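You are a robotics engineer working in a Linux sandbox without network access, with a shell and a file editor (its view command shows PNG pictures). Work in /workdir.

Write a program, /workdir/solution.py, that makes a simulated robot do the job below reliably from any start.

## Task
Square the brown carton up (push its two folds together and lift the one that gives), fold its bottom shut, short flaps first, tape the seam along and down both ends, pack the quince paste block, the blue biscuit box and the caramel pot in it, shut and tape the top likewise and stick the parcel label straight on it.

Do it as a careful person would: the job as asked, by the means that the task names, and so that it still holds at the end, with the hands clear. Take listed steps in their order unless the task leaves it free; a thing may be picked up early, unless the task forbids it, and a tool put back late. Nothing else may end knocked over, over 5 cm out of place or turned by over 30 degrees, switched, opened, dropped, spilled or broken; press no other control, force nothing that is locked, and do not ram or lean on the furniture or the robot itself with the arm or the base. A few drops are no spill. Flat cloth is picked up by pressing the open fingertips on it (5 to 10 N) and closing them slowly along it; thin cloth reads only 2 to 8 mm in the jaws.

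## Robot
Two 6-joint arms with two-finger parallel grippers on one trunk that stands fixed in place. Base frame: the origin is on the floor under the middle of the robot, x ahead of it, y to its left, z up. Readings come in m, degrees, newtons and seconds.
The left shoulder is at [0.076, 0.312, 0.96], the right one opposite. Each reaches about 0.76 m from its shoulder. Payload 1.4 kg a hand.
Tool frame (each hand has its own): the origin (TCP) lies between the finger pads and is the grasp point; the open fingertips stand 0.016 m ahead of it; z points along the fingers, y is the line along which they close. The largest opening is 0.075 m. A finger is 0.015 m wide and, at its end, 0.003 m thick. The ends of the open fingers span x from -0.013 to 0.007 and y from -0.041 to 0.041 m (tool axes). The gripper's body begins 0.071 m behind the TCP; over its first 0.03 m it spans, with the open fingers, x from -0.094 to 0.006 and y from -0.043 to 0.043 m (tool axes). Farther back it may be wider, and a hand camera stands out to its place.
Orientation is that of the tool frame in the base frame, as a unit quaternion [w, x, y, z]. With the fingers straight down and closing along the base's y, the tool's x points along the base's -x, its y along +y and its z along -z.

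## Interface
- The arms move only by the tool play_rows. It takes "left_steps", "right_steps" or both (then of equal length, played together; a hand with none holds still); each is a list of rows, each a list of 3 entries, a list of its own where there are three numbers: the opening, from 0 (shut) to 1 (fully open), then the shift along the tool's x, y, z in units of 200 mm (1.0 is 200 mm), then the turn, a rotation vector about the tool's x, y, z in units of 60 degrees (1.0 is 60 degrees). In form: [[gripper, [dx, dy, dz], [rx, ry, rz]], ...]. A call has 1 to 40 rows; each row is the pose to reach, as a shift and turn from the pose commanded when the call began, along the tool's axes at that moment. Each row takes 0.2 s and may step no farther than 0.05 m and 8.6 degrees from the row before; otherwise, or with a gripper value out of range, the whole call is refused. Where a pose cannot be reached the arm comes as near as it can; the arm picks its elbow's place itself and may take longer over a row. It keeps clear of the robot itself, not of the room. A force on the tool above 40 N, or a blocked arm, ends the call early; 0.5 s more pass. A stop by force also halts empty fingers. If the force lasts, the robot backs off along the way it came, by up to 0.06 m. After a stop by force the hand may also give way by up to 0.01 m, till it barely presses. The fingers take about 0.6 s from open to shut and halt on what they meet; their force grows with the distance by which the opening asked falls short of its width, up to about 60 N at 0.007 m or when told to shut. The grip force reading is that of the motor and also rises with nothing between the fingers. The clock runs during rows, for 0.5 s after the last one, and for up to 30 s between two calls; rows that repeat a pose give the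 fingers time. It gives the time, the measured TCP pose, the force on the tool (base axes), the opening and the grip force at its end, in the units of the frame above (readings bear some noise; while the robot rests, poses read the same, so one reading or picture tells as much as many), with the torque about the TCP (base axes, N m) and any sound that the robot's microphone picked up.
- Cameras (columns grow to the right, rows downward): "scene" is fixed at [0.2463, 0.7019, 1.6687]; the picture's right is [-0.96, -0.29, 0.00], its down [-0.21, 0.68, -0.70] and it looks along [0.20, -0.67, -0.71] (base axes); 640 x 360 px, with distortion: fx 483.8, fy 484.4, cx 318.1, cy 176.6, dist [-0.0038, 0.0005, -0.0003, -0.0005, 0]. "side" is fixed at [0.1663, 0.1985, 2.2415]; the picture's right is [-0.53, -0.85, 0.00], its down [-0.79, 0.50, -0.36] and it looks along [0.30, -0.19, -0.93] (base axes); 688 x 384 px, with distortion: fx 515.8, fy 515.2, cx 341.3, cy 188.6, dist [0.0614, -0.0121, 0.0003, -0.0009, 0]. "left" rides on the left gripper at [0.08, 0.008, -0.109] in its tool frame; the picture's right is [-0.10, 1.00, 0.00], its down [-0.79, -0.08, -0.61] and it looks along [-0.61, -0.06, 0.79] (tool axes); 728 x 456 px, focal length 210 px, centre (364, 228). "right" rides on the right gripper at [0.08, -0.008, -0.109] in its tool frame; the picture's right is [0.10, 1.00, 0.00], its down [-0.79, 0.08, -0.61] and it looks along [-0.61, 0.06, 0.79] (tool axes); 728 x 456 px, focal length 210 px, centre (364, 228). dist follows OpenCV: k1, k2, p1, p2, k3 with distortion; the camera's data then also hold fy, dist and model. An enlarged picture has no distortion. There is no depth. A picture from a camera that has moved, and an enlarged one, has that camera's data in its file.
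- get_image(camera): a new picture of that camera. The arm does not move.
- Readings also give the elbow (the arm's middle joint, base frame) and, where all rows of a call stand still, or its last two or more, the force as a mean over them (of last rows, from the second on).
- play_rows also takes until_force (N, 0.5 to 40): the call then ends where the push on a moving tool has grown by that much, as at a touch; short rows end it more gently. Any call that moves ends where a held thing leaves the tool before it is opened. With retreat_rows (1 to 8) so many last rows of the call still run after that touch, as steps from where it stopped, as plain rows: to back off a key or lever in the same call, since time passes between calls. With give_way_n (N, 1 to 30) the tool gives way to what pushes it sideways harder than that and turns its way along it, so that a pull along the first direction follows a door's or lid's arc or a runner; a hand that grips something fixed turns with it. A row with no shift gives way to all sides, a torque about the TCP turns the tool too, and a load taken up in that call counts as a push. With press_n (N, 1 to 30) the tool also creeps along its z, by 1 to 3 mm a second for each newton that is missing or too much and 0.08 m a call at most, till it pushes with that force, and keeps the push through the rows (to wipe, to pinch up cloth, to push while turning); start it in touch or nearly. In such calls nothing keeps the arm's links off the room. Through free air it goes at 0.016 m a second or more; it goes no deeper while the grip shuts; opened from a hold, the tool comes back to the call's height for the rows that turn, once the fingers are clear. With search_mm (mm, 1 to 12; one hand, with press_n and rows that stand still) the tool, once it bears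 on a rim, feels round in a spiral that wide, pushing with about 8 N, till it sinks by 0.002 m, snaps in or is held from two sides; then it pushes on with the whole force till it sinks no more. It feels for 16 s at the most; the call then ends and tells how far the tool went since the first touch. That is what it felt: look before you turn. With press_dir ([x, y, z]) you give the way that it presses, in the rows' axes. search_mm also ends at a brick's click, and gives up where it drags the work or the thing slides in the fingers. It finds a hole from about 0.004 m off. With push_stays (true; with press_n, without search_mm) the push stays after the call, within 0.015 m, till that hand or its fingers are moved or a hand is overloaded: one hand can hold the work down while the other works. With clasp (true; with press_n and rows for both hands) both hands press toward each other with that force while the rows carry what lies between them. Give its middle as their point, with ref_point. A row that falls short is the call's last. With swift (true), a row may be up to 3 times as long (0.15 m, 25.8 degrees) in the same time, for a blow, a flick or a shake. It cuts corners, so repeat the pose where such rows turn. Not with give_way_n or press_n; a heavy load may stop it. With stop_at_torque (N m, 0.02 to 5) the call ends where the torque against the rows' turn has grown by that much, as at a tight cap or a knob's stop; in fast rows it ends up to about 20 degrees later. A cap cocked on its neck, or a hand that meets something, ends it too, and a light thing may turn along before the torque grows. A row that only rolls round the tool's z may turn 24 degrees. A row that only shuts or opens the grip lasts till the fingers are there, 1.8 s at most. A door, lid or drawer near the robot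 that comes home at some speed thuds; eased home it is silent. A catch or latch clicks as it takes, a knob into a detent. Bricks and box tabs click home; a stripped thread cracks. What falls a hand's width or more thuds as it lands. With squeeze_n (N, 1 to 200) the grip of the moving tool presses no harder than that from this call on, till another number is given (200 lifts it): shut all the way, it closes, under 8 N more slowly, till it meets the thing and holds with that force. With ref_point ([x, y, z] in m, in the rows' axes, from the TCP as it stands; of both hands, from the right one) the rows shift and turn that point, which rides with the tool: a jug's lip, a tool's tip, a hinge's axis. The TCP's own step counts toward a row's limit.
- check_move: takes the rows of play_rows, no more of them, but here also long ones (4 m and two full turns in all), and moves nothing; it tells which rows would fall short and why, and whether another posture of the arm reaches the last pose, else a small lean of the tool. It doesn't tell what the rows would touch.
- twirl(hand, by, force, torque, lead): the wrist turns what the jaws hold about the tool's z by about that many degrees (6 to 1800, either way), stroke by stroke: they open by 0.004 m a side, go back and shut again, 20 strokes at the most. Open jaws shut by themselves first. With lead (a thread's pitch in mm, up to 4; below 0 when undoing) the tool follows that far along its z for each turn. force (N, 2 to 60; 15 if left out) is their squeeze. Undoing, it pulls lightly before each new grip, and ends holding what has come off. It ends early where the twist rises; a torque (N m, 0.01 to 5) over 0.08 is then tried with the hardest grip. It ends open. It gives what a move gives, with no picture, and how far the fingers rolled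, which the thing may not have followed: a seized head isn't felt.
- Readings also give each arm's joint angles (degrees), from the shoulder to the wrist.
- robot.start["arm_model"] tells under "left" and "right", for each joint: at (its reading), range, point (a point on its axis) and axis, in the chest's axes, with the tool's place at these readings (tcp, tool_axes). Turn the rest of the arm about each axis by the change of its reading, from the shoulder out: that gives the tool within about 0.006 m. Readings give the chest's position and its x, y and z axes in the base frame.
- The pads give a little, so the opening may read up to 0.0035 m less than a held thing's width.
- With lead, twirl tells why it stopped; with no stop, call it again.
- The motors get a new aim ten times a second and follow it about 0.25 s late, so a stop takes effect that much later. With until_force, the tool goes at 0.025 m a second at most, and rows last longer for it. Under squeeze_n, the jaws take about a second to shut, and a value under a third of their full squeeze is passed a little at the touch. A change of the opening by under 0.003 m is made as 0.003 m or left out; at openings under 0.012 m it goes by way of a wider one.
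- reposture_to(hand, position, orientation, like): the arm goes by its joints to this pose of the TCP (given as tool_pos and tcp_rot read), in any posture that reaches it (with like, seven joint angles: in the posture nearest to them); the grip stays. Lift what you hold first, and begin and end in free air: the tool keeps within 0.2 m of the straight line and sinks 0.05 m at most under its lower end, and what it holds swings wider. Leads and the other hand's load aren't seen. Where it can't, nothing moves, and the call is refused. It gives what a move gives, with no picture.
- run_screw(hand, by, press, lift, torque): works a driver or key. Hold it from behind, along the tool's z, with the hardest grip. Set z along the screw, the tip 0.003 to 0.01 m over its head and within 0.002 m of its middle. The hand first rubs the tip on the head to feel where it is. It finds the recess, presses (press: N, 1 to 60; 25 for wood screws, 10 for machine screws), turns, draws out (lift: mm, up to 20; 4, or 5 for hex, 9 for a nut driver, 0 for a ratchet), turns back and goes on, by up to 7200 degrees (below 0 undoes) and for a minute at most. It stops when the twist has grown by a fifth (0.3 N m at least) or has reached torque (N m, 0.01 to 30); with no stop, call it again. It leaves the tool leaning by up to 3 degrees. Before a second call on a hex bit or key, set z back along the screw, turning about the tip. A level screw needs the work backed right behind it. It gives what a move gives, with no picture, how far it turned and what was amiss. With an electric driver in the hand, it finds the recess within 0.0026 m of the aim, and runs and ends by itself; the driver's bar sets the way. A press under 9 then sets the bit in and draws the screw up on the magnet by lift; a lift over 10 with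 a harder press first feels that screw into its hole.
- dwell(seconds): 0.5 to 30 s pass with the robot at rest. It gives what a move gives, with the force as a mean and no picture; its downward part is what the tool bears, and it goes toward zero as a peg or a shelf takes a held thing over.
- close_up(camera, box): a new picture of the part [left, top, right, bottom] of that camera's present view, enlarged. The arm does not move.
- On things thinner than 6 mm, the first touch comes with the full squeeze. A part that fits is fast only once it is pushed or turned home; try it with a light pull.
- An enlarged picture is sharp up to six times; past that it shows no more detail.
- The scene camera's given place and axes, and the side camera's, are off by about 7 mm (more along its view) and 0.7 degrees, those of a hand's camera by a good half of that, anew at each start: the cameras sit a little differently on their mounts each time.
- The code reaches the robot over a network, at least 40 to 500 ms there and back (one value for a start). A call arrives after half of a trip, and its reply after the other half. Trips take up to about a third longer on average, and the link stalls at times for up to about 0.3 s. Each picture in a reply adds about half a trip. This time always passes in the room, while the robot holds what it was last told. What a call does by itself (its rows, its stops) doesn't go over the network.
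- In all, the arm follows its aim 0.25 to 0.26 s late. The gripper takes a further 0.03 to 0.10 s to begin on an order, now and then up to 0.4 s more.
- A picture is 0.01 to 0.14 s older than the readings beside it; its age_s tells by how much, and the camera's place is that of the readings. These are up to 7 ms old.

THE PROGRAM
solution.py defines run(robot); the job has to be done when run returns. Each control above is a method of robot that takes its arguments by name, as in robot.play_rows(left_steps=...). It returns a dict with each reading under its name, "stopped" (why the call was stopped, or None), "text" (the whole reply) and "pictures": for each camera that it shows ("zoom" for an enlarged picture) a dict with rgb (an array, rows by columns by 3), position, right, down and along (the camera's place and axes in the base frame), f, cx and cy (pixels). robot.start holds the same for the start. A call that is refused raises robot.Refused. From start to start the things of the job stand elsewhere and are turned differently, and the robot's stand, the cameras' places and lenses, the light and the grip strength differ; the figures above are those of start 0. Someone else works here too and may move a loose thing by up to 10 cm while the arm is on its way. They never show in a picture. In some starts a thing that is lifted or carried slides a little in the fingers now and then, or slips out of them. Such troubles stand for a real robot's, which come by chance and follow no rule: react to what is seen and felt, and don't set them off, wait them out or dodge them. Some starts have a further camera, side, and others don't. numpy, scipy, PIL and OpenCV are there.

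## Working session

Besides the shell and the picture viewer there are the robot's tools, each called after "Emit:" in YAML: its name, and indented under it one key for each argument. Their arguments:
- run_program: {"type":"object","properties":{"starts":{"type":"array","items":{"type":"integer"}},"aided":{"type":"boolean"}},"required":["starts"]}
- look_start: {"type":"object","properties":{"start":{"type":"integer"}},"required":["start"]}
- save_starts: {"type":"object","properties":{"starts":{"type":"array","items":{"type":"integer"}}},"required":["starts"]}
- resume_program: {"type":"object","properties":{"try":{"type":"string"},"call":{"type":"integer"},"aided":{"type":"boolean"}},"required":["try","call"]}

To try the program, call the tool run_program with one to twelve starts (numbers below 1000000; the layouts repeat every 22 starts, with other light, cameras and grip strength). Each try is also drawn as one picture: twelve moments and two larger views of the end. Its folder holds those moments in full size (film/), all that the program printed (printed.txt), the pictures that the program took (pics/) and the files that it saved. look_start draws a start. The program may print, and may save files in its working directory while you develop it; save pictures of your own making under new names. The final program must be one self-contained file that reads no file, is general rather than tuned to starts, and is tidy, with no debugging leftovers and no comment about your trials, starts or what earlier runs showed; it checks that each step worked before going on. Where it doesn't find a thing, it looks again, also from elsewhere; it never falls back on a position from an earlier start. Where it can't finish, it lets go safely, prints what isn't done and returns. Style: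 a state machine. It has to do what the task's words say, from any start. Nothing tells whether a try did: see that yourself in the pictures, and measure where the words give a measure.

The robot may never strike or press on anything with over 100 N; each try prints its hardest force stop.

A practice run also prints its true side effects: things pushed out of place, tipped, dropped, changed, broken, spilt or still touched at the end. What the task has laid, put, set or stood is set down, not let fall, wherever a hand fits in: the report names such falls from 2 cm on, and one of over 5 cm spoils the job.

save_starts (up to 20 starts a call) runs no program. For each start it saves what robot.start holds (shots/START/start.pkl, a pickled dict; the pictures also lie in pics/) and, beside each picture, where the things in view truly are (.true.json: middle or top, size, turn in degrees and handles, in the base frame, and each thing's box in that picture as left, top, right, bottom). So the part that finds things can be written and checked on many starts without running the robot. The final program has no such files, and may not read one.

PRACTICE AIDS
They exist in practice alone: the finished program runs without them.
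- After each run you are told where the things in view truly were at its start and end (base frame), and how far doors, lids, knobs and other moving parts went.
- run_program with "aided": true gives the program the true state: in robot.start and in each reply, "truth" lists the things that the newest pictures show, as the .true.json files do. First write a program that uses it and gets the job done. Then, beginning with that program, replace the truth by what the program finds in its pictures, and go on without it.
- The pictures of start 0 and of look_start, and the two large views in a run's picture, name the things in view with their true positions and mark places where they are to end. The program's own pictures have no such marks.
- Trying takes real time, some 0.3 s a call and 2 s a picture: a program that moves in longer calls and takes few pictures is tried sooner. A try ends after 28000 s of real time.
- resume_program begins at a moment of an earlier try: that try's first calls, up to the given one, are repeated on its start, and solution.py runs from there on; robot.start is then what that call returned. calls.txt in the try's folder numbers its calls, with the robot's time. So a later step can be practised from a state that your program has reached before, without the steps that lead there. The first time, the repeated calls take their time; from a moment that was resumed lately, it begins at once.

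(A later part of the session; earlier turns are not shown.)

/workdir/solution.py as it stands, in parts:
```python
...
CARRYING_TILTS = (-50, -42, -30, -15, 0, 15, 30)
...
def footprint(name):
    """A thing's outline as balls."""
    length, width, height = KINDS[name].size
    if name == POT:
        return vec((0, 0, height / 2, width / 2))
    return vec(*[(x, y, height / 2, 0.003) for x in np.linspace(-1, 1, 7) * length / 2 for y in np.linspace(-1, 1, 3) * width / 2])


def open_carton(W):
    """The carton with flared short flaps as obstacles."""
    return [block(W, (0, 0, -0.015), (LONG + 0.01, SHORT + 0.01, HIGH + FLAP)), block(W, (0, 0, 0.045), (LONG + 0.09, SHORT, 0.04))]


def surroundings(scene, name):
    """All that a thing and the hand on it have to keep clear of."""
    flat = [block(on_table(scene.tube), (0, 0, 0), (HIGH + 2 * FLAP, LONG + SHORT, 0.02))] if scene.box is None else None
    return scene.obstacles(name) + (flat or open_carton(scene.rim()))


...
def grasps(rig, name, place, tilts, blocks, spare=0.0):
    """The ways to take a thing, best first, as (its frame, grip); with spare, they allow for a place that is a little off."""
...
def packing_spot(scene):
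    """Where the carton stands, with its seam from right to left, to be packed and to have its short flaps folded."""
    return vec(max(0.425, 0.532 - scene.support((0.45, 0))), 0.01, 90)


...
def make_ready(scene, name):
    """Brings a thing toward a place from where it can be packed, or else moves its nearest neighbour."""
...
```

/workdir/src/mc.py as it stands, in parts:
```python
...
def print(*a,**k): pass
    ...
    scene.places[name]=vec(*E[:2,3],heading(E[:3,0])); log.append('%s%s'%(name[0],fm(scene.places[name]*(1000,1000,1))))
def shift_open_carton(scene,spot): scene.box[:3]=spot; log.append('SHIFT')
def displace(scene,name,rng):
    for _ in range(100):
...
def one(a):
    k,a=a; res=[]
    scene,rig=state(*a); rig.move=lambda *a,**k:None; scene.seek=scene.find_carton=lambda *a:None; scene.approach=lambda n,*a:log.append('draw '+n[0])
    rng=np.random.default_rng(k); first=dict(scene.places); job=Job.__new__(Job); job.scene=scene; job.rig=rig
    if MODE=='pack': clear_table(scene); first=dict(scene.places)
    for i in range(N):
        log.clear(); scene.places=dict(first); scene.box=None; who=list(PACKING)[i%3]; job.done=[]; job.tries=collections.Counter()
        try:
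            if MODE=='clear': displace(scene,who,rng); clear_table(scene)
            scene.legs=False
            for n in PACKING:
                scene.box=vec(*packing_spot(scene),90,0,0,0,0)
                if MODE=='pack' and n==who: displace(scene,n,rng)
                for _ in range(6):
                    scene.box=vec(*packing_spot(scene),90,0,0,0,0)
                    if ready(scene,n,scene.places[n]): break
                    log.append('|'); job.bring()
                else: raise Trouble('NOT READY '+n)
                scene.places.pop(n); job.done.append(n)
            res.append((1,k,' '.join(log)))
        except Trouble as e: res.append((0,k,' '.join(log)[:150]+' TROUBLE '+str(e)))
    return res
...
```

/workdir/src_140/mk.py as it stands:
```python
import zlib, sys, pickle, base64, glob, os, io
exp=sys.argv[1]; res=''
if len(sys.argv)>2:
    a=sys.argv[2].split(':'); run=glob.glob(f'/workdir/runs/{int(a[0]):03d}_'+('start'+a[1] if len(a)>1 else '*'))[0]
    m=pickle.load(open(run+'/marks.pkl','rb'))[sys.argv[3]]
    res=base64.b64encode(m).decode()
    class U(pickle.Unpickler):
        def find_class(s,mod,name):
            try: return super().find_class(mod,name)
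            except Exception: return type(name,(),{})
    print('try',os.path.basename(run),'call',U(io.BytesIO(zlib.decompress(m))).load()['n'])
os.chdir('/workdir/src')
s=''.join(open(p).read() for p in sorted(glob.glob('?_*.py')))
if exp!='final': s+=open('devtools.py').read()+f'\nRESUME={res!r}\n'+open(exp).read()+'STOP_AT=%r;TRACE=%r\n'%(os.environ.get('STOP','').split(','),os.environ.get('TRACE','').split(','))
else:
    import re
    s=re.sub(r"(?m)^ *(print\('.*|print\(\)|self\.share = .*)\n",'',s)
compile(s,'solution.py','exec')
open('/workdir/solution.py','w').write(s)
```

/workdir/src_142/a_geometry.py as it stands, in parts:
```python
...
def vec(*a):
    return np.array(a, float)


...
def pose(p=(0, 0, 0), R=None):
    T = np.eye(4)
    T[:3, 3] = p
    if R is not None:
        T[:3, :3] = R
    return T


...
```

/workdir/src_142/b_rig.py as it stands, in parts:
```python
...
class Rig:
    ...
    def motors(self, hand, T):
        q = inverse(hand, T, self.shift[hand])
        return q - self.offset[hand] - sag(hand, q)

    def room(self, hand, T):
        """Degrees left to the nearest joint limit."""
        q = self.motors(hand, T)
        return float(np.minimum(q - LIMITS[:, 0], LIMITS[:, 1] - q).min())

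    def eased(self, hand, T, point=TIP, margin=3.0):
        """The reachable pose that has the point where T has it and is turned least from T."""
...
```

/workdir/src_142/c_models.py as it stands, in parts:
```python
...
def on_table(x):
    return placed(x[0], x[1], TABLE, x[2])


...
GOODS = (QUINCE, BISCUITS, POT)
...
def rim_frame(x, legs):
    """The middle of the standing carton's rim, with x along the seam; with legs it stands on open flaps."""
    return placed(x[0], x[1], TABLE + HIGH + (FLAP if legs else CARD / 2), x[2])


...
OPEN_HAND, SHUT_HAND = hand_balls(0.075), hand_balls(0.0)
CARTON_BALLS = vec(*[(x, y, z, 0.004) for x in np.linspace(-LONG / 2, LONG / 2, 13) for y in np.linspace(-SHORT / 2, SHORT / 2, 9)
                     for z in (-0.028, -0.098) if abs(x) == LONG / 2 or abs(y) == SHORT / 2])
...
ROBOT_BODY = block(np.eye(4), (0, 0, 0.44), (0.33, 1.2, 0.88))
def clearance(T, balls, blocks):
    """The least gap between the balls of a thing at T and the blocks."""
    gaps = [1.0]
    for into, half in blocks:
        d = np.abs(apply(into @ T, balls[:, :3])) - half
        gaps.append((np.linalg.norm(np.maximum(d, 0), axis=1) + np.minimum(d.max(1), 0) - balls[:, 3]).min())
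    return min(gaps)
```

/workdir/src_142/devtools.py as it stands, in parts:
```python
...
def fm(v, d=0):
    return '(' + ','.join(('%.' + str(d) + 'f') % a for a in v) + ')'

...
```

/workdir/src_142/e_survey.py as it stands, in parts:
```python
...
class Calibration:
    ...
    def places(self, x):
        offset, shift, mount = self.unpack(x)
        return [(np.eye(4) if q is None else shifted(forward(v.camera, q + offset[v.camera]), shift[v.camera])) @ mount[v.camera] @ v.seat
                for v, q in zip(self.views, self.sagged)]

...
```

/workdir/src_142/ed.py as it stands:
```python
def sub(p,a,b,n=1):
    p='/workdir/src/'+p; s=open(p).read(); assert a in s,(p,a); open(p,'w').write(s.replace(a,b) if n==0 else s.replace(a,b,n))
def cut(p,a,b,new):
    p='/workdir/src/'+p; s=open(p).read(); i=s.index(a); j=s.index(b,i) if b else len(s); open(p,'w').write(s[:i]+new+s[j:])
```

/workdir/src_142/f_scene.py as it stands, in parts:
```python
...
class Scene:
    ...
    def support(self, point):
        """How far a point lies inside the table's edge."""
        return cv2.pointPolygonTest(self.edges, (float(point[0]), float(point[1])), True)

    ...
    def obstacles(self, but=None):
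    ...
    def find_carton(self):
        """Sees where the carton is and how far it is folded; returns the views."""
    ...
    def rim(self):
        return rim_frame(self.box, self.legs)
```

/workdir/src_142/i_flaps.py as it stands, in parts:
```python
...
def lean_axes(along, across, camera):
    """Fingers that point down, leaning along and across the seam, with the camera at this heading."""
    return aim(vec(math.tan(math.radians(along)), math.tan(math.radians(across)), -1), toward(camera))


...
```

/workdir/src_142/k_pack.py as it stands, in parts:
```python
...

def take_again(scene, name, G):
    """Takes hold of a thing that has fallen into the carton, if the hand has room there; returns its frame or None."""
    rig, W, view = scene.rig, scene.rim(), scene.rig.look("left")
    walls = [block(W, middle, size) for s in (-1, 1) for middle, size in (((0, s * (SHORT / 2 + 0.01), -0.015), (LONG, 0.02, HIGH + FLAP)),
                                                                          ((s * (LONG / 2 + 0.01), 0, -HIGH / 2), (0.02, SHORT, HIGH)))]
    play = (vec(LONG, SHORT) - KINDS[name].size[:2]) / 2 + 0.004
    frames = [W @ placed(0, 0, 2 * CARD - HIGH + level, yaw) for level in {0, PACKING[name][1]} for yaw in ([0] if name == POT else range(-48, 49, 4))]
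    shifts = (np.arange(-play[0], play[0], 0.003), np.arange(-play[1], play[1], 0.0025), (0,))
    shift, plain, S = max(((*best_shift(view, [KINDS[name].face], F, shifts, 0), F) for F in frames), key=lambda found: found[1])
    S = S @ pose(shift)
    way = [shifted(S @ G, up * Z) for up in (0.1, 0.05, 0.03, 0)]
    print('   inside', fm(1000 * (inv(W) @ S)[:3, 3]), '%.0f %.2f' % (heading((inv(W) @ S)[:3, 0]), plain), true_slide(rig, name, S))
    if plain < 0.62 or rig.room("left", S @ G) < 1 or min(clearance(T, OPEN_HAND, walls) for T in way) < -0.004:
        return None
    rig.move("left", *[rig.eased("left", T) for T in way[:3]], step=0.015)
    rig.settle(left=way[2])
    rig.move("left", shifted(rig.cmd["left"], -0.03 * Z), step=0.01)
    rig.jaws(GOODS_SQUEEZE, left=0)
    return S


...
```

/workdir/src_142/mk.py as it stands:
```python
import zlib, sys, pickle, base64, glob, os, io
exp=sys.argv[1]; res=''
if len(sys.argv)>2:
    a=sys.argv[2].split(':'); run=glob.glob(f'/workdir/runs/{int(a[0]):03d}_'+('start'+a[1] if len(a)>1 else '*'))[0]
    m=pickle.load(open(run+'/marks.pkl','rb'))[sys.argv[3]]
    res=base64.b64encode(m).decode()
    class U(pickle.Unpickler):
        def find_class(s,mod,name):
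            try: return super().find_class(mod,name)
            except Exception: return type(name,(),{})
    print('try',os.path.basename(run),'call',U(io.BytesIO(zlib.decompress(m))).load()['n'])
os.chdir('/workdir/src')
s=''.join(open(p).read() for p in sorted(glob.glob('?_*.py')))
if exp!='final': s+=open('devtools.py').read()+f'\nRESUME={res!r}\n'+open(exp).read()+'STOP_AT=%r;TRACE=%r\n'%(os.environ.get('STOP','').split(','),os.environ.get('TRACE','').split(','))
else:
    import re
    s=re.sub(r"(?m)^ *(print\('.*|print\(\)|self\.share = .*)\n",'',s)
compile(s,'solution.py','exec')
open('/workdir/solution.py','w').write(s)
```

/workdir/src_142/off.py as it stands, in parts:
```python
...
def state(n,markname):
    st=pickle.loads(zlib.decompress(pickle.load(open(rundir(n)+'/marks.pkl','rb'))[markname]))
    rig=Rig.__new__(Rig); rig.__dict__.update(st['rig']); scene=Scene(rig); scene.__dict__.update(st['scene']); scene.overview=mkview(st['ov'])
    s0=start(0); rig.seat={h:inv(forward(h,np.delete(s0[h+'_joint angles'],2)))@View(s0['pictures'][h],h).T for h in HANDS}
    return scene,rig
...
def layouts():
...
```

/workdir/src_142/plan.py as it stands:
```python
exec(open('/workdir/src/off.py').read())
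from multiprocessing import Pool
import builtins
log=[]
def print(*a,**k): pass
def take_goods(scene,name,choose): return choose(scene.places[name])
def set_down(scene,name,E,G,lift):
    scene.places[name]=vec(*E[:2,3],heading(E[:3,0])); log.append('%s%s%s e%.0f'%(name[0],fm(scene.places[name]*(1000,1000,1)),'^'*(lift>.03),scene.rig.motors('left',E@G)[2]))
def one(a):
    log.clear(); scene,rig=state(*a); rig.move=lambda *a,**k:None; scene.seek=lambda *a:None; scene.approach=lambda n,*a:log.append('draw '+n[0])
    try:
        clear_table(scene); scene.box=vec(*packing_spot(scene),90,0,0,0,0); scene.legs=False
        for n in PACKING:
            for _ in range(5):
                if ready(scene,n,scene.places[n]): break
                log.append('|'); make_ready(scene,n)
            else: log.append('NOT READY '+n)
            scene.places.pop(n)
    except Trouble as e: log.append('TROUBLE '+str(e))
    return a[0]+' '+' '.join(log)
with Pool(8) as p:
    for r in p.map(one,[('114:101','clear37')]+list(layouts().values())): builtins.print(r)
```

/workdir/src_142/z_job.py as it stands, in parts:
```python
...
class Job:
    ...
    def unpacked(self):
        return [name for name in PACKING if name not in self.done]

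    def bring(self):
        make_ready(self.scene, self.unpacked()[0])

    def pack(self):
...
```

```bash
cd /workdir/src; sed -n '/^def slide_way/,/^def [a-z_]*(/p' i_flaps.py j_tape.py; cat > /tmp/e.py <<'E'
from ed import *
sub('k_pack.py','''def take_again(''','''def make_room(scene, name):
    """Slides the open carton away from a thing that lies too close to it to be set aside."""
    place = scene.places[name]
    close = clearance(on_table(place), footprint(name), open_carton(scene.rim())) < 0.11
    if close and not grasps(scene.rig, name, place, CARRYING_TILTS, surroundings(scene, name), 1):
        shift_open_carton(scene, packing_spot(scene) - 0.09 * Y)
        scene.find_carton()


def take_again(''')
sub('z_job.py','''        make_ready(self.scene, self.unpacked()[0])
''','''        make_room(self.scene, self.unpacked()[0])
        make_ready(self.scene, self.unpacked()[0])
''')
E
PYTHONPATH=. python3 /tmp/e.py; cat > /tmp/a.py <<'E'
exec(open('/workdir/src/off.py').read())
for k,a in layouts().items():
    scene,rig=state(*a); scene.legs=False; scene.box=vec(*packing_spot(scene),90,0,0,0,0)
    G=pose((0.01, 0.072, 0.052), lean_axes(30, 0, 180)); spot=packing_spot(scene)-0.09*Y; W=rim_frame(spot,False)
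    for n in GOODS: scene.places.pop(n)
    print(k,fm(spot*(1000,1000,1)),'room %.0f %.0f'%(rig.room('right',W@G),rig.room('right',W@G@pose(-0.075*Z))),'was %.0f'%rig.room('right',scene.rim()@G),'support %.0f %.0f'%(1000*scene.support(spot),1000*scene.support(scene.box)),'gap %.0f'%(1000*clearance(W,CARTON_BALLS,scene.obstacles())),'body %.0f %.0f'%tuple(1000*clearance(T,OPEN_HAND,[ROBOT_BODY]) for T in (W@G,rig.eased('right',W@G@pose(-0.075*Z)))),fm(rig.motors('right',W@G@pose(-0.075*Z))))
E
python3 /tmp/a.py; time OMP_NUM_THREADS=1 timeout 500 python3 mc.py pack 24
```

```text
def slide_way(scene, spot):
    """The carton's poses on its way to a spot; it goes sideways and turns where it is nearest to the robot."""
    here, change = scene.box[:3], spot - scene.box[:3]
    ahead, aside = ((0, 0, 0.25, 1), (0, 0.3, 1, 1)) if change[0] > 0 else ((0, 0.75, 1, 1), (0, 0, 0.7, 1))
    return [rim_frame(here + change * [np.interp(s, (0, 0.2, 0.8, 1), shares) for shares in (ahead, aside, aside)], scene.legs)
            for s in np.linspace(0.1, 1, 10)]


def carry_by_flap(scene, spot, G):
0 (435,-80,90) room 51 35 was 53 support 83 82 gap 151 body 152 169 (26,8,102,53,62,-60)
1 (425,-80,90) room 55 38 was 56 support 177 177 gap 141 body 143 160 (28,5,105,50,65,-57)
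2 (425,-80,90) room 53 37 was 54 support 133 133 gap 87 body 143 160 (29,7,103,51,65,-58)
3 (426,-80,90) room 50 33 was 51 support 82 82 gap 182 body 144 161 (25,9,101,55,61,-57)
4 (426,-80,90) room 53 36 was 54 support 82 82 gap 133 body 144 161 (27,7,103,52,62,-58)
5 (425,-80,90) room 52 35 was 53 support 125 125 gap 117 body 143 160 (29,7,103,53,65,-58)
6 (425,-80,90) room 52 35 was 53 support 128 128 gap 151 body 143 160 (27,7,103,53,63,-58)
7 (425,-80,90) room 37 21 was 37 support 121 121 gap 149 body 143 160 (23,16,93,67,61,-64)
8 (475,-80,90) room 44 28 was 44 support 83 82 gap 142 body 192 207 (24,19,88,60,65,-62)
9 (476,-80,90) room 45 30 was 45 support 83 82 gap 100 body 192 208 (22,18,90,58,59,-61)
10 (425,-80,90) room 54 37 was 55 support 169 169 gap 87 body 143 160 (29,5,105,51,63,-60)
11 (425,-80,90) room 48 31 was 48 support 121 121 gap 138 body 143 160 (27,9,101,57,63,-62)
12 (425,-80,90) room 50 33 was 51 support 172 173 gap 96 body 143 160 (28,8,102,55,65,-57)
13 (425,-80,90) room 50 33 was 51 support 125 125 gap 119 body 143 160 (27,8,102,55,64,-61)
14 (425,-80,90) room 53 36 was 54 support 133 133 gap 103 body 143 160 (27,7,103,52,62,-55)
15 (430,-80,90) room 51 34 was 51 support 82 82 gap 144 body 147 165 (28,9,101,54,63,-63)
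16 (425,-80,90) room 54 37 was 55 support 85 85 gap 152 body 143 160 (27,6,104,51,63,-55)
17 (425,-80,90) room 51 34 was 53 support 122 122 gap 116 body 143 160 (26,6,104,54,60,-59)
18 (425,-80,90) room 50 33 was 51 support 125 125 gap 100 body 143 160 (26,7,103,55,63,-63)
19 (425,-80,90) room 44 28 was 45 support 173 173 gap 78 body 143 160 (25,11,98,60,64,-59)
20 (425,-80,90) room 52 35 was 53 support 177 177 gap 63 body 143 160 (26,6,103,53,62,-56)
21 (425,-80,90) room 49 32 was 49 support 125 125 gap 162 body 143 160 (27,9,101,56,64,-58)
524 528 shifts 38 draws 15
10 >>b(570,308,-180) | draw b | TROUBLE the biscuit box can't be taken where it is
11 >>b(574,314,180) | draw b | TROUBLE the biscuit box can't be taken where it is
11 >>b(566,308,180) | draw b | TROUBLE the biscuit box can't be taken where it is
11 >>b(494,310,180) | TROUBLE the biscuit box can't be taken where it is
real	2m43.840s
user	5m21.475s
sys	0m0.145s
```

```bash
cd /workdir/src; cat > /tmp/e.py <<'E'
from ed import *
sub('k_pack.py','''    close = clearance(on_table(place), footprint(name), open_carton(scene.rim())) < 0.11
''','''    close = place[1] > scene.box[1] and clearance(on_table(place), footprint(name), open_carton(scene.rim())) < 0.11
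''')
sub('plan.py',"log.append('|'); make_ready(scene,n)","log.append('|'); make_room(scene,n); make_ready(scene,n); scene.box[:3]=packing_spot(scene)")
sub('plan.py',"def one(a):","def shift_open_carton(scene,spot): scene.box[:3]=spot; log.append('SHIFT')\ndef one(a):")
sub('plan.py',"scene.seek=lambda","scene.seek=scene.find_carton=lambda")
E
PYTHONPATH=. python3 /tmp/e.py; OMP_NUM_THREADS=1 python3 plan.py > /tmp/new.txt; sed 's#/workdir/src/#/workdir/src_142/#g' off.py > /tmp/off142.py; sed 's#/workdir/src/off.py#/tmp/off142.py#' ../src_142/plan.py > /tmp/plan142.py; OMP_NUM_THREADS=1 python3 /tmp/plan142.py > /tmp/old.txt; cat /tmp/new.txt; diff /tmp/old.txt /tmp/new.txt; STOP=spread TRACE=INSPECT python3 mk.py x8.py 143:188 pack374
```

```text
114:101 q(530,320,-120) e48 b(390,275,180) e150
140:176 b(520,335,180)^ e78 q(400,350,-90)^ e111
132:155 b(580,335,-60)^ e63
132:156 c(540,260,180) e41 b(430,260,180) e116 q(680,260,180) e35 | q(530,260,180) e121
140:179 q(520,305,-180) e50 c(600,245,180) e37 b(390,305,180) e83
130:136 c(380,335,180) e163 q(530,335,180) e46 b(520,245,180) e84
140:181 b(520,305,-180) e41 c(650,305,-180) e44 q(390,305,-180) e100
140:182 q(580,350,-60)^ e47 c(330,335,-180) e154
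130:139 b(530,335,180) e82 c(340,335,180) e121 q(530,245,180) e82
140:184 c(430,335,180) e93 b(590,350,120) e39 draw q draw q draw q draw q draw q draw q q(490,260,-150) e38
140:185 c(430,260,180)^ e94 q(720,260,180)^ e44 b(570,260,-90) e53 | q(530,260,180) e120
130:142 b(530,335,-180) e48 c(290,335,180) e134 q(530,245,180) e47
130:143 b(530,335,180) e52 c(340,335,180) e123 q(530,245,180) e51
143:188 c(540,260,180) e39 b(430,260,-180) e133 q(300,260,150) e148
130:145 q(480,275,180) e65 b(580,335,120) e65
132:146 b(530,335,180) e54 q(390,335,-180) e128 draw c c(330,245,180) e157
132:147 b(530,335,180)^ e48 draw q q(390,335,-180) e143
140:170 c(370,335,180) e113 b(530,335,180) e106 q(530,245,180) e50
140:171 q(530,350,180)^ e50 c(340,335,180) e121 draw b b(530,260,180) e50
140:172 c(660,320,180) e49 q(530,320,-180) e46 b(400,320,180) e139
140:173 b(590,380,-60)^ e53
140:174 b(520,335,180) e84 q(380,335,-180)^ e108
140:175 c(330,335,180) e124 b(530,335,180) e106 q(520,245,-180) e55
1c1
< 114:101 q(530,320,-120) e48 b(330,335,180) e164
---
> 114:101 q(530,320,-120) e48 b(390,275,180) e150
14c14
< 143:188 c(540,260,180) e39 b(430,260,-180) e133 q(300,260,180) e148
---
> 143:188 c(540,260,180) e39 b(430,260,-180) e133 q(300,260,150) e148
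try 143_start188 call 374
```

Emit:
resume_program:
  try: "142_start188"
  call: 398
  aided: true

```text
start 188: the program ran to its end; ended at 824 s after 81 calls; force stops 0; side effects: none; picture: runs/145_start188/film.png
truly, at the start (base frame, m): brown carton middle [0.411, -0.28, 0.742], turned -92.0 degrees; quince paste block middle [0.375, -0.099, 0.758], turned 145.0 degrees; brown carton inside top [0.367, -0.279, 0.813], turned -92.0 degrees; blue biscuit box middle [0.512, -0.082, 0.761], turned -44.0 degrees; caramel pot middle [0.483, 0.109, 0.764], turned -102.0 degrees; parcel label middle [0.651, -0.144, 0.815], turned -88.0 degrees; brown carton left bottom flap middle [0.33, -0.242, 0.748], turned to 0.0 degrees (shut 90.0, open 0.0); brown carton front bottom flap middle [0.325, -0.277, 0.742], turned to 0.0 degrees (shut 90.0, open 0.0); brown carton back bottom flap middle [0.32, -0.417, 0.751], turned to 0.0 degrees (shut 90.0, open 0.0); brown carton left wall middle [0.413, -0.245, 0.748], turned to 2.0 degrees (shut 90.0, open 0.0); brown carton right bottom flap middle [0.322, -0.452, 0.744], turned to -0.0 degrees (shut 90.0, open 0.0); brown carton back wall middle [0.406, -0.42, 0.751], turned to 178.0 degrees (shut 90.0, open 0.0); brown carton right wall middle [0.405, -0.455, 0.744], turned to 2.0 degrees (shut 90.0, open 0.0); brown carton left top flap middle [0.495, -0.248, 0.748], turned to 0.0 degrees (shut 90.0, open 0.0); brown carton front top flap middle [0.498, -0.283, 0.742], turned to 0.0 degrees (shut 90.0, open 0.0); brown carton back top flap middle [0.492, -0.423, 0.751], turned to 0.0 degrees (shut 90.0, open 0.0)
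truly, at the end (base frame, m): brown carton middle [0.352, 0.009, 0.792], turned 89.0 degrees; quince paste block middle [0.425, 0.031, 0.807], turned 88.0 degrees; brown carton inside top [0.424, 0.007, 0.748], turned 89.0 degrees; blue biscuit box middle [0.425, 0.032, 0.768], turned -92.0 degrees; caramel pot middle [0.428, -0.06, 0.771], turned -61.0 degrees; parcel label middle [0.651, -0.144, 0.815], turned -88.0 degrees; brown carton right top flap middle [0.427, 0.136, 0.868], turned to -36.5 degrees (shut 90.0, open 0.0); brown carton front top flap middle [0.353, 0.009, 0.879], turned to 0.4 degrees (shut 90.0, open 0.0); brown carton right wall middle [0.427, 0.115, 0.792], turned to 89.1 degrees (shut 90.0, open 0.0); brown carton left top flap middle [0.422, -0.12, 0.867], turned to -37.4 degrees (shut 90.0, open 0.0); brown carton back top flap middle [0.496, 0.008, 0.879], turned to 0.5 degrees (shut 90.0, open 0.0); brown carton right bottom flap middle [0.426, 0.079, 0.746], turned to 89.8 degrees (shut 90.0, open 0.0); brown carton left wall middle [0.422, -0.099, 0.792], turned to 89.1 degrees (shut 90.0, open 0.0); brown carton back wall middle [0.496, 0.008, 0.792], turned to 90.9 degrees (shut 90.0, open 0.0); brown carton front bottom flap middle [0.388, 0.008, 0.742], turned to 90.1 degrees (shut 90.0, open 0.0); brown carton back bottom flap middle [0.46, 0.008, 0.742], turned to 90.1 degrees (shut 90.0, open 0.0)
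truly, parts that move: brown carton left bottom flap turns from 90 (shut) to 0 (open) degrees: 0 at the start, 0 to 117.8 on the way, 89.8 at the end; brown carton front bottom flap turns from 90 (shut) to 0 (open) degrees: 0 at the start, 0 to 90.4 on the way, 90.1 at the end; brown carton back bottom flap turns from 90 (shut) to 0 (open) degrees: 0 at the start, -12.6 to 90.3 on the way, 90.1 at the end; brown carton left wall turns from 90 (shut) to 0 (open) degrees: 2 at the start, 2 to 135 on the way, 89.1 at the end; brown carton right bottom flap turns from 90 (shut) to 0 (open) degrees: -0 at the start, -0 to 117.3 on the way, 89.8 at the end; brown carton back wall turns from 90 (shut) to 0 (open) degrees: 178 at the start, 45 to 178 on the way, 90.9 at the end; brown carton right wall turns from 90 (shut) to 0 (open) degrees: 2 at the start, 2 to 135 on the way, 89.1 at the end; brown carton left top flap turns from 90 (shut) to 0 (open) degrees: 0 at the start, -76 to 3.5 on the way, -37.4 at the end
smooth run 3 6
```

```bash
cd /workdir/src; cut -c1-160 /workdir/runs/145_start188/log.txt; python3 mk.py final; python3 lint.py; python3 fake.py 12 2>&1 | tail -2; cp -r /workdir/src /workdir/src_146; cp /workdir/solution.py /workdir/solution_146.py
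```

```text
   box (418,9,89,89,0,-37,-1,-38) e (1,-1,1,-2,-1,2,5,-1)  a0.90
   (wide search 1)
   goods c(-68,-6,-72)y30 t0 b(24,0,-75)y-1 t3
MARK bring385 t712
   confirm (0,-1,-1) 0.88 (1,-0,-1) 0.88
   carry q (530,260,180) 0.02
   grip q (0,1,-0) 0.86 T(2,3,4)tilt0
   box (420,-76,90,89,0,-37,-0,-38) e (2,-0,0,0,0,-1,-0,-1)  a0.95
   goods c(-69,-6,-72)y30 t0 b(23,-0,-75)y-0 t3
MARK place418 t767
   confirm (-1,-1,-0) 0.88 (-1,-1,-0) 0.88
   box (424,8,89,89,0,-36,0,-37) e (2,-1,0,1,1,-4,3,-0)  a0.90
   goods c(-68,-5,-72)y30 t0 b(24,-0,-75)y-1 t3
MARK pack432 t788
   confirm (-1,-1,-0) 0.88 (-1,-0,-0) 0.87
   grip q (-1,0,-0) 0.85 T(-3,2,2)tilt4
   down (-6,-0,1)
   box (424,8,89,89,0,-36,0,-37) e (2,-1,0,-0,0,-7,4,-1)  a0.91
   goods c(-68,-5,-72)y30 t0 b(24,-0,-75)y-1 t3 q(23,-0,-36)y-1 t3
MARK spread455 t822
unused globals []
attrs only stored []
lines 2668 longest 178 over140 25 triple 0
never loaded []
The job is done.
```

Emit:
run_program:
  starts: [198,199,200,201,202,203,204,205,206,207,210,211]

```text
start 198: the program ran to its end; ended at 813 s after 494 calls; force stops 0; side effects: none; picture: runs/146_start198/film.png
truly, at the start (base frame, m): brown carton middle [0.511, -0.118, 0.742], turned -80.0 degrees; quince paste block middle [0.629, 0.25, 0.758], turned 25.0 degrees; brown carton inside top [0.467, -0.125, 0.813], turned -80.0 degrees; blue biscuit box middle [0.497, 0.12, 0.761], turned -5.0 degrees; caramel pot middle [0.458, 0.241, 0.764], turned 73.0 degrees; parcel label middle [0.722, 0.029, 0.815], turned -103.0 degrees; brown carton left bottom flap middle [0.424, -0.097, 0.748], turned to 0.0 degrees (shut 90.0, open 0.0); brown carton front bottom flap middle [0.426, -0.132, 0.742], turned to 0.0 degrees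 (shut 90.0, open 0.0); brown carton back bottom flap middle [0.449, -0.27, 0.751], turned to 0.0 degrees (shut 90.0, open 0.0); brown carton left wall middle [0.505, -0.083, 0.748], turned to 2.0 degrees (shut 90.0, open 0.0); brown carton right bottom flap middle [0.459, -0.304, 0.744], turned to -0.0 degrees (shut 90.0, open 0.0); brown carton back wall middle [0.534, -0.256, 0.751], turned to 178.0 degrees (shut 90.0, open 0.0); brown carton right wall middle [0.54, -0.291, 0.744], turned to 2.0 degrees (shut 90.0, open 0.0); brown carton left top flap middle [0.586, -0.069, 0.748], turned to 0.0 degrees (shut 90.0, open 0.0); brown carton front top flap middle [0.596, -0.103, 0.742], turned to 0.0 degrees (shut 90.0, open 0.0); brown carton back top flap middle [0.62, -0.241, 0.751], turned to 0.0 degrees (shut 90.0, open 0.0)
truly, at the end (base frame, m): brown carton middle [0.465, -0.189, 0.861], turned 154.0 degrees; quince paste block middle [0.57, 0.232, 0.758], turned -90.0 degrees; brown carton inside top [0.434, -0.254, 0.906], turned 154.0 degrees; blue biscuit box middle [0.514, 0.33, 0.761], turned 0.0 degrees; caramel pot middle [0.458, 0.241, 0.764], turned 73.0 degrees; parcel label middle [0.722, 0.029, 0.815], turned -103.0 degrees; brown carton back bottom flap middle [0.409, -0.292, 0.936], turned to 48.2 degrees (shut 90.0, open 0.0); brown carton right bottom flap middle [0.366, -0.223, 0.909], turned to 88.6 degrees (shut 90.0, open 0.0); brown carton front bottom flap middle [0.453, -0.214, 0.934], turned to 51.7 degrees (shut 90.0, open 0.0); brown carton back wall middle [0.397, -0.316, 0.861], turned to 92.7 degrees (shut 90.0, open 0.0); brown carton left bottom flap middle [0.496, -0.282, 0.909], turned to 88.6 degrees (shut 90.0, open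 0.0); brown carton right wall middle [0.335, -0.206, 0.861], turned to 87.3 degrees (shut 90.0, open 0.0); brown carton left wall middle [0.527, -0.299, 0.861], turned to 87.3 degrees (shut 90.0, open 0.0); brown carton back top flap middle [0.397, -0.315, 0.775], turned to 1.3 degrees (shut 90.0, open 0.0); brown carton right top flap middle [0.335, -0.206, 0.779], turned to 0.0 degrees (shut 90.0, open 0.0); brown carton left top flap middle [0.527, -0.299, 0.779], turned to 1.0 degrees (shut 90.0, open 0.0)
truly, parts that move: brown carton left bottom flap turns from 90 (shut) to 0 (open) degrees: 0 at the start, 0 to 117.2 on the way, 88.6 at the end; brown carton front bottom flap turns from 90 (shut) to 0 (open) degrees: 0 at the start, -0.9 to 90 on the way, 51.7 at the end; brown carton back bottom flap turns from 90 (shut) to 0 (open) degrees: 0 at the start, -11.2 to 90.3 on the way, 48.2 at the end; brown carton left wall turns from 90 (shut) to 0 (open) degrees: 2 at the start, 2 to 135 on the way, 87.3 at the end; brown carton right bottom flap turns from 90 (shut) to 0 (open) degrees: -0 at the start, -0 to 117.3 on the way, 88.6 at the end; brown carton back wall turns from 90 (shut) to 0 (open) degrees: 178 at the start, 45 to 178 on the way, 92.7 at the end; brown carton right wall turns from 90 (shut) to 0 (open) degrees: 2 at the start, 2 to 135 on the way, 87.3 at the end; brown carton left top flap turns from 90 (shut) to 0 (open) degrees: 0 at the start, 0 to 3.4 on the way, 1 at the end
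shove: the carton has moved
shove: the carton has moved
shove: the carton has moved
tape: the carton has moved
shove: the carton has moved
tape: the carton has moved
shove: the carton has moved
tape: the carton has moved
tape: the carton has moved
tape: the carton has moved
tape: the carton has moved
Given up at 'tape'. Not done: bottom taped, caramel pot packed, biscuit box packed, quince paste block packed, top taped, labelled.

start 199: the program ran to its end; ended at 1061 s after 537 calls; force stops 2, the hardest at 40 N; side effects: none; picture: runs/146_start199/film.png
truly, at the start (base frame, m): brown carton middle [0.447, -0.064, 0.742], turned -113.0 degrees; quince paste block middle [0.468, 0.321, 0.758], turned 143.0 degrees; brown carton inside top [0.406, -0.047, 0.813], turned -113.0 degrees; blue biscuit box middle [0.396, 0.164, 0.761], turned 11.0 degrees; caramel pot middle [0.505, 0.212, 0.764], turned -101.0 degrees; parcel label middle [0.624, 0.188, 0.815], turned -119.0 degrees; brown carton back bottom flap middle [0.313, -0.159, 0.751], turned to 0.0 degrees (shut 90.0, open 0.0); brown carton right bottom flap middle [0.302, -0.193, 0.744], turned to -0.0 degrees (shut 90.0, open 0.0); brown carton front bottom flap middle [0.368, -0.03, 0.742], turned to 0.0 degrees (shut 90.0, open 0.0); brown carton left bottom flap middle [0.385, 0.0, 0.748], turned to 0.0 degrees (shut 90.0, open 0.0); brown carton back wall middle [0.392, -0.193, 0.751], turned to 178.0 degrees (shut 90.0, open 0.0); brown carton right wall middle [0.378, -0.225, 0.744], turned to 2.0 degrees (shut 90.0, open 0.0); brown carton left wall middle [0.461, -0.032, 0.748], turned to 2.0 degrees (shut 90.0, open 0.0); brown carton back top flap middle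 [0.471, -0.227, 0.751], turned to 0.0 degrees (shut 90.0, open 0.0); brown carton right top flap middle [0.454, -0.258, 0.744], turned to -0.0 degrees (shut 90.0, open 0.0); label feeder middle [0.647, 0.176, 0.777], turned -119.0 degrees
truly, at the end (base frame, m): brown carton middle [0.509, -0.107, 0.792], turned -8.0 degrees; quince paste block middle [0.519, -0.181, 0.806], turned -8.0 degrees; brown carton inside top [0.498, -0.178, 0.748], turned -8.0 degrees; blue biscuit box middle [0.526, -0.183, 0.768], turned 172.0 degrees; caramel pot middle [0.438, -0.173, 0.771], turned 176.0 degrees; parcel label middle [0.505, -0.154, 0.846], turned -98.0 degrees; brown carton left top flap middle [0.429, -0.167, 0.839], turned to 89.9 degrees (shut 90.0, open 0.0); brown carton back top flap middle [0.495, -0.214, 0.843], turned to 90.2 degrees (shut 90.0, open 0.0); brown carton left wall middle [0.393, -0.163, 0.792], turned to 89.2 degrees (shut 90.0, open 0.0); brown carton back wall middle [0.49, -0.249, 0.792], turned to 90.8 degrees (shut 90.0, open 0.0); brown carton front top flap middle [0.503, -0.142, 0.843], turned to 90.2 degrees (shut 90.0, open 0.0); brown carton right top flap middle [0.569, -0.189, 0.839], turned to 89.9 degrees (shut 90.0, open 0.0); brown carton left bottom flap middle [0.429, -0.167, 0.745], turned to 89.7 degrees (shut 90.0, open 0.0); brown carton back bottom flap middle [0.495, -0.214, 0.742], turned to 90.0 degrees (shut 90.0, open 0.0); label feeder middle [0.647, 0.176, 0.777], turned -119.0 degrees; red tape gun middle [0.529, -0.508, 0.769], turned 8.0 degrees
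truly, parts that move: brown carton back bottom flap turns from 90 (shut) to 0 (open) degrees: 0 at the start, -12.6 to 90.4 on the way, 90 at the end; brown carton right bottom flap turns from 90 (shut) to 0 (open) degrees: -0 at the start, -0 to 117.5 on the way, 89.7 at the end; brown carton front bottom flap turns from 90 (shut) to 0 (open) degrees: 0 at the start, -2.7 to 90.4 on the way, 90 at the end; brown carton left bottom flap turns from 90 (shut) to 0 (open) degrees: 0 at the start, 0 to 117.3 on the way, 89.7 at the end; brown carton back wall turns from 90 (shut) to 0 (open) degrees: 178 at the start, 45 to 178 on the way, 90.8 at the end; brown carton right wall turns from 90 (shut) to 0 (open) degrees: 2 at the start, 2 to 135 on the way, 89.2 at the end; brown carton left wall turns from 90 (shut) to 0 (open) degrees: 2 at the start, 2 to 135 on the way, 89.2 at the end; brown carton back top flap turns from 90 (shut) to 0 (open) degrees: 0 at the start, -15.1 to 90.4 on the way, 90.2 at the end
square: stopped in row 8 (left hand): the force on the tool passed its limit at 40 N (the readings are from after the stop); the commanded pose is now the measured one
square: stopped in row 7 (left hand): the force on the tool passed its limit at 40 N (the readings are from after the stop); the commanded pose is now the measured one
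The job is done.

start 200: the program ran to its end; ended at 949 s after 561 calls; force stops 0; side effects: none; picture: runs/146_start200/film.png
truly, at the start (base frame, m): brown carton middle [0.492, -0.266, 0.742], turned -84.0 degrees; quince paste block middle [0.4, -0.07, 0.758], turned 143.0 degrees; brown carton inside top [0.448, -0.271, 0.813], turned -84.0 degrees; blue biscuit box middle [0.526, 0.034, 0.761], turned -80.0 degrees; caramel pot middle [0.39, 0.123, 0.764], turned -27.0 degrees; parcel label middle [0.659, -0.113, 0.815], turned -70.0 degrees; brown carton left bottom flap middle [0.407, -0.24, 0.748], turned to 0.0 degrees (shut 90.0, open 0.0); brown carton front bottom flap middle [0.407, -0.275, 0.742], turned to 0.0 degrees (shut 90.0, open 0.0); brown carton back bottom flap middle [0.422, -0.414, 0.751], turned to 0.0 degrees (shut 90.0, open 0.0); brown carton left wall middle [0.489, -0.231, 0.748], turned to 2.0 degrees (shut 90.0, open 0.0); brown carton back wall middle [0.508, -0.405, 0.751], turned to 178.0 degrees (shut 90.0, open 0.0); brown carton left top flap middle [0.57, -0.222, 0.748], turned to 0.0 degrees (shut 90.0, open 0.0); brown carton front top flap middle [0.578, -0.256, 0.742], turned to 0.0 degrees (shut 90.0, open 0.0); brown carton back top flap middle [0.594, -0.395, 0.751], turned to 0.0 degrees (shut 90.0, open 0.0)
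truly, at the end (base frame, m): brown carton middle [0.508, -0.156, 0.792], turned -15.0 degrees; quince paste block middle [0.505, -0.23, 0.806], turned -14.0 degrees; brown carton inside top [0.49, -0.225, 0.748], turned -15.0 degrees; blue biscuit box middle [0.517, -0.236, 0.768], turned 166.0 degrees; caramel pot middle [0.427, -0.213, 0.771], turned -87.0 degrees; parcel label middle [0.499, -0.2, 0.845], turned -104.0 degrees; brown carton left top flap middle [0.422, -0.207, 0.839], turned to 89.9 degrees (shut 90.0, open 0.0); brown carton back top flap middle [0.481, -0.261, 0.843], turned to 90.2 degrees (shut 90.0, open 0.0); brown carton left wall middle [0.387, -0.198, 0.792], turned to 89.6 degrees (shut 90.0, open 0.0); brown carton back wall middle [0.472, -0.295, 0.792], turned to 90.4 degrees (shut 90.0, open 0.0); brown carton front top flap middle [0.499, -0.191, 0.843], turned to 90.2 degrees (shut 90.0, open 0.0); brown carton right top flap middle [0.559, -0.244, 0.839], turned to 89.9 degrees (shut 90.0, open 0.0); brown carton left bottom flap middle [0.422, -0.207, 0.745], turned to 89.7 degrees (shut 90.0, open 0.0); brown carton back bottom flap middle [0.481, -0.261, 0.742], turned to 90.0 degrees (shut 90.0, open 0.0); brown carton right wall middle [0.594, -0.253, 0.792], turned to 89.6 degrees (shut 90.0, open 0.0); brown carton front bottom flap middle [0.499, -0.191, 0.742], turned to 90.0 degrees (shut 90.0, open 0.0)
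truly, parts that move: brown carton left bottom flap turns from 90 (shut) to 0 (open) degrees: 0 at the start, 0 to 118.2 on the way, 89.7 at the end; brown carton front bottom flap turns from 90 (shut) to 0 (open) degrees: 0 at the start, -1.4 to 90.4 on the way, 90 at the end; brown carton back bottom flap turns from 90 (shut) to 0 (open) degrees: 0 at the start, -12.3 to 90.4 on the way, 90 at the end; brown carton left wall turns from 90 (shut) to 0 (open) degrees: 2 at the start, 2 to 135 on the way, 89.6 at the end; brown carton back wall turns from 90 (shut) to 0 (open) degrees: 178 at the start, 45 to 178 on the way, 90.4 at the end; brown carton left top flap turns from 90 (shut) to 0 (open) degrees: 0 at the start, -73.8 to 117.7 on the way, 89.9 at the end; brown carton front top flap turns from 90 (shut) to 0 (open) degrees: 0 at the start, -20.6 to 90.4 on the way, 90.2 at the end; brown carton back top flap turns from 90 (shut) to 0 (open) degrees: 0 at the start, -14.6 to 90.3 on the way, 90.2 at the end
pack: the quince paste block can't be taken where it is
The job is done.

start 201: the program ran to its end; ended at 1085 s after 536 calls; force stops 0; side effects: none; picture: runs/146_start201/film.png
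truly, at the start (base frame, m): quince paste block middle [0.457, 0.197, 0.758], turned 27.0 degrees; brown carton inside top [0.439, -0.246, 0.813], turned -97.0 degrees; blue biscuit box middle [0.495, -0.01, 0.761], turned 64.0 degrees; caramel pot middle [0.577, 0.13, 0.764], turned 35.0 degrees; parcel label middle [0.755, 0.008, 0.815], turned -111.0 degrees; brown carton front bottom flap middle [0.397, -0.241, 0.742], turned to 0.0 degrees (shut 90.0, open 0.0); brown carton left bottom flap middle [0.406, -0.207, 0.748], turned to 0.0 degrees (shut 90.0, open 0.0); brown carton back bottom flap middle [0.38, -0.38, 0.751], turned to 0.0 degrees (shut 90.0, open 0.0); brown carton right bottom flap middle [0.38, -0.415, 0.744], turned to -0.0 degrees (shut 90.0, open 0.0); brown carton left wall middle [0.487, -0.217, 0.748], turned to 2.0 degrees (shut 90.0, open 0.0); brown carton back wall middle [0.466, -0.391, 0.751], turned to 178.0 degrees (shut 90.0, open 0.0); brown carton right wall middle [0.462, -0.426, 0.744], turned to 2.0 degrees (shut 90.0, open 0.0); brown carton left top flap middle [0.569, -0.227, 0.748], turned to 0.0 degrees (shut 90.0, open 0.0); brown carton front top flap middle [0.569, -0.262, 0.742], turned to 0.0 degrees (shut 90.0, open 0.0); brown carton back top flap middle [0.552, -0.401, 0.751], turned to 0.0 degrees (shut 90.0, open 0.0)
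truly, at the end (base frame, m): brown carton middle [0.499, -0.101, 0.792], turned -9.0 degrees; quince paste block middle [0.501, -0.173, 0.805], turned 171.0 degrees; brown carton inside top [0.488, -0.172, 0.748], turned -9.0 degrees; blue biscuit box middle [0.53, -0.179, 0.769], turned 171.0 degrees; caramel pot middle [0.422, -0.167, 0.771], turned 52.0 degrees; parcel label middle [0.493, -0.145, 0.845], turned -99.0 degrees; brown carton left top flap middle [0.417, -0.161, 0.839], turned to 89.9 degrees (shut 90.0, open 0.0); brown carton back top flap middle [0.482, -0.208, 0.843], turned to 90.2 degrees (shut 90.0, open 0.0); brown carton back wall middle [0.476, -0.243, 0.792], turned to 90.0 degrees (shut 90.0, open 0.0); brown carton left wall middle [0.382, -0.155, 0.792], turned to 90.0 degrees (shut 90.0, open 0.0); brown carton front top flap middle [0.493, -0.136, 0.843], turned to 90.3 degrees (shut 90.0, open 0.0); brown carton right top flap middle [0.558, -0.183, 0.839], turned to 89.9 degrees (shut 90.0, open 0.0); brown carton left bottom flap middle [0.417, -0.161, 0.745], turned to 89.7 degrees (shut 90.0, open 0.0); brown carton back bottom flap middle [0.482, -0.208, 0.742], turned to 90.0 degrees (shut 90.0, open 0.0); brown carton right wall middle [0.593, -0.189, 0.792], turned to 90.0 degrees (shut 90.0, open 0.0); brown carton front bottom flap middle [0.493, -0.136, 0.742], turned to 90.0 degrees (shut 90.0, open 0.0)
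truly, parts that move: brown carton front bottom flap turns from 90 (shut) to 0 (open) degrees: 0 at the start, -1.4 to 90.4 on the way, 90 at the end; brown carton left bottom flap turns from 90 (shut) to 0 (open) degrees: 0 at the start, 0 to 117.6 on the way, 89.7 at the end; brown carton back bottom flap turns from 90 (shut) to 0 (open) degrees: 0 at the start, -11.4 to 90.4 on the way, 90 at the end; brown carton right bottom flap turns from 90 (shut) to 0 (open) degrees: -0 at the start, -0 to 117.5 on the way, 89.7 at the end; brown carton left wall turns from 90 (shut) to 0 (open) degrees: 2 at the start, 2 to 135 on the way, 90 at the end; brown carton back wall turns from 90 (shut) to 0 (open) degrees: 178 at the start, 45 to 178 on the way, 90 at the end; brown carton right wall turns from 90 (shut) to 0 (open) degrees: 2 at the start, 2 to 135 on the way, 90 at the end; brown carton left top flap turns from 90 (shut) to 0 (open) degrees: 0 at the start, -75.8 to 117.5 on the way, 89.9 at the end
The job is done.

start 202: the program ran to its end; ended at 1026 s after 535 calls; force stops 0; side effects: none; picture: runs/146_start202/film.png
truly, at the start (base frame, m): brown carton middle [0.501, -0.182, 0.742], turned -92.0 degrees; quince paste block middle [0.415, 0.153, 0.758], turned 79.0 degrees; brown carton inside top [0.457, -0.181, 0.813], turned -92.0 degrees; blue biscuit box middle [0.528, 0.059, 0.761], turned 1.0 degrees; caramel pot middle [0.717, 0.164, 0.764], turned 160.0 degrees; parcel label middle [0.702, -0.113, 0.815], turned -79.0 degrees; brown carton front bottom flap middle [0.415, -0.18, 0.742], turned to 0.0 degrees (shut 90.0, open 0.0); brown carton left bottom flap middle [0.42, -0.145, 0.748], turned to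 0.0 degrees (shut 90.0, open 0.0); brown carton back bottom flap middle [0.411, -0.32, 0.751], turned to 0.0 degrees (shut 90.0, open 0.0); brown carton left wall middle [0.502, -0.147, 0.748], turned to 2.0 degrees (shut 90.0, open 0.0); brown carton back wall middle [0.497, -0.322, 0.751], turned to 178.0 degrees (shut 90.0, open 0.0); brown carton left top flap middle [0.584, -0.149, 0.748], turned to 0.0 degrees (shut 90.0, open 0.0); brown carton front top flap middle [0.587, -0.184, 0.742], turned to 0.0 degrees (shut 90.0, open 0.0); brown carton back top flap middle [0.584, -0.324, 0.751], turned to 0.0 degrees (shut 90.0, open 0.0); label feeder middle [0.728, -0.108, 0.777], turned -79.0 degrees
truly, at the end (base frame, m): brown carton middle [0.507, -0.131, 0.792], turned -12.0 degrees; quince paste block middle [0.514, -0.205, 0.806], turned -12.0 degrees; brown carton inside top [0.493, -0.201, 0.748], turned -12.0 degrees; blue biscuit box middle [0.521, -0.208, 0.768], turned 168.0 degrees; caramel pot middle [0.433, -0.191, 0.771], turned 73.0 degrees; parcel label middle [0.5, -0.176, 0.845], turned -102.0 degrees; brown carton left top flap middle [0.423, -0.186, 0.839], turned to 89.9 degrees (shut 90.0, open 0.0); brown carton back top flap middle [0.486, -0.236, 0.843], turned to 90.2 degrees (shut 90.0, open 0.0); brown carton left wall middle [0.388, -0.179, 0.792], turned to 89.7 degrees (shut 90.0, open 0.0); brown carton back wall middle [0.479, -0.271, 0.792], turned to 90.3 degrees (shut 90.0, open 0.0); brown carton front top flap middle [0.5, -0.166, 0.843], turned to 90.2 degrees (shut 90.0, open 0.0); brown carton right top flap middle [0.563, -0.216, 0.839], turned to 89.9 degrees (shut 90.0, open 0.0); brown carton left bottom flap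 middle [0.423, -0.186, 0.745], turned to 89.7 degrees (shut 90.0, open 0.0); brown carton back bottom flap middle [0.486, -0.236, 0.742], turned to 90.0 degrees (shut 90.0, open 0.0); brown carton right wall middle [0.598, -0.223, 0.792], turned to 89.7 degrees (shut 90.0, open 0.0); brown carton front bottom flap middle [0.5, -0.166, 0.742], turned to 90.0 degrees (shut 90.0, open 0.0)
truly, parts that move: brown carton front bottom flap turns from 90 (shut) to 0 (open) degrees: 0 at the start, -1.7 to 90.4 on the way, 90 at the end; brown carton left bottom flap turns from 90 (shut) to 0 (open) degrees: 0 at the start, 0 to 117.6 on the way, 89.7 at the end; brown carton back bottom flap turns from 90 (shut) to 0 (open) degrees: 0 at the start, -12.6 to 90.4 on the way, 90 at the end; brown carton left wall turns from 90 (shut) to 0 (open) degrees: 2 at the start, 2 to 135 on the way, 89.7 at the end; brown carton back wall turns from 90 (shut) to 0 (open) degrees: 178 at the start, 45 to 178 on the way, 90.3 at the end; brown carton left top flap turns from 90 (shut) to 0 (open) degrees: 0 at the start, -73.3 to 117.9 on the way, 89.9 at the end; brown carton front top flap turns from 90 (shut) to 0 (open) degrees: 0 at the start, -19.7 to 90.4 on the way, 90.2 at the end; brown carton back top flap turns from 90 (shut) to 0 (open) degrees: 0 at the start, -15 to 90.4 on the way, 90.2 at the end
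The job is done.

start 203: the program ran to its end; ended at 1213 s after 647 calls; force stops 0; side effects: none; picture: runs/146_start203/film.png
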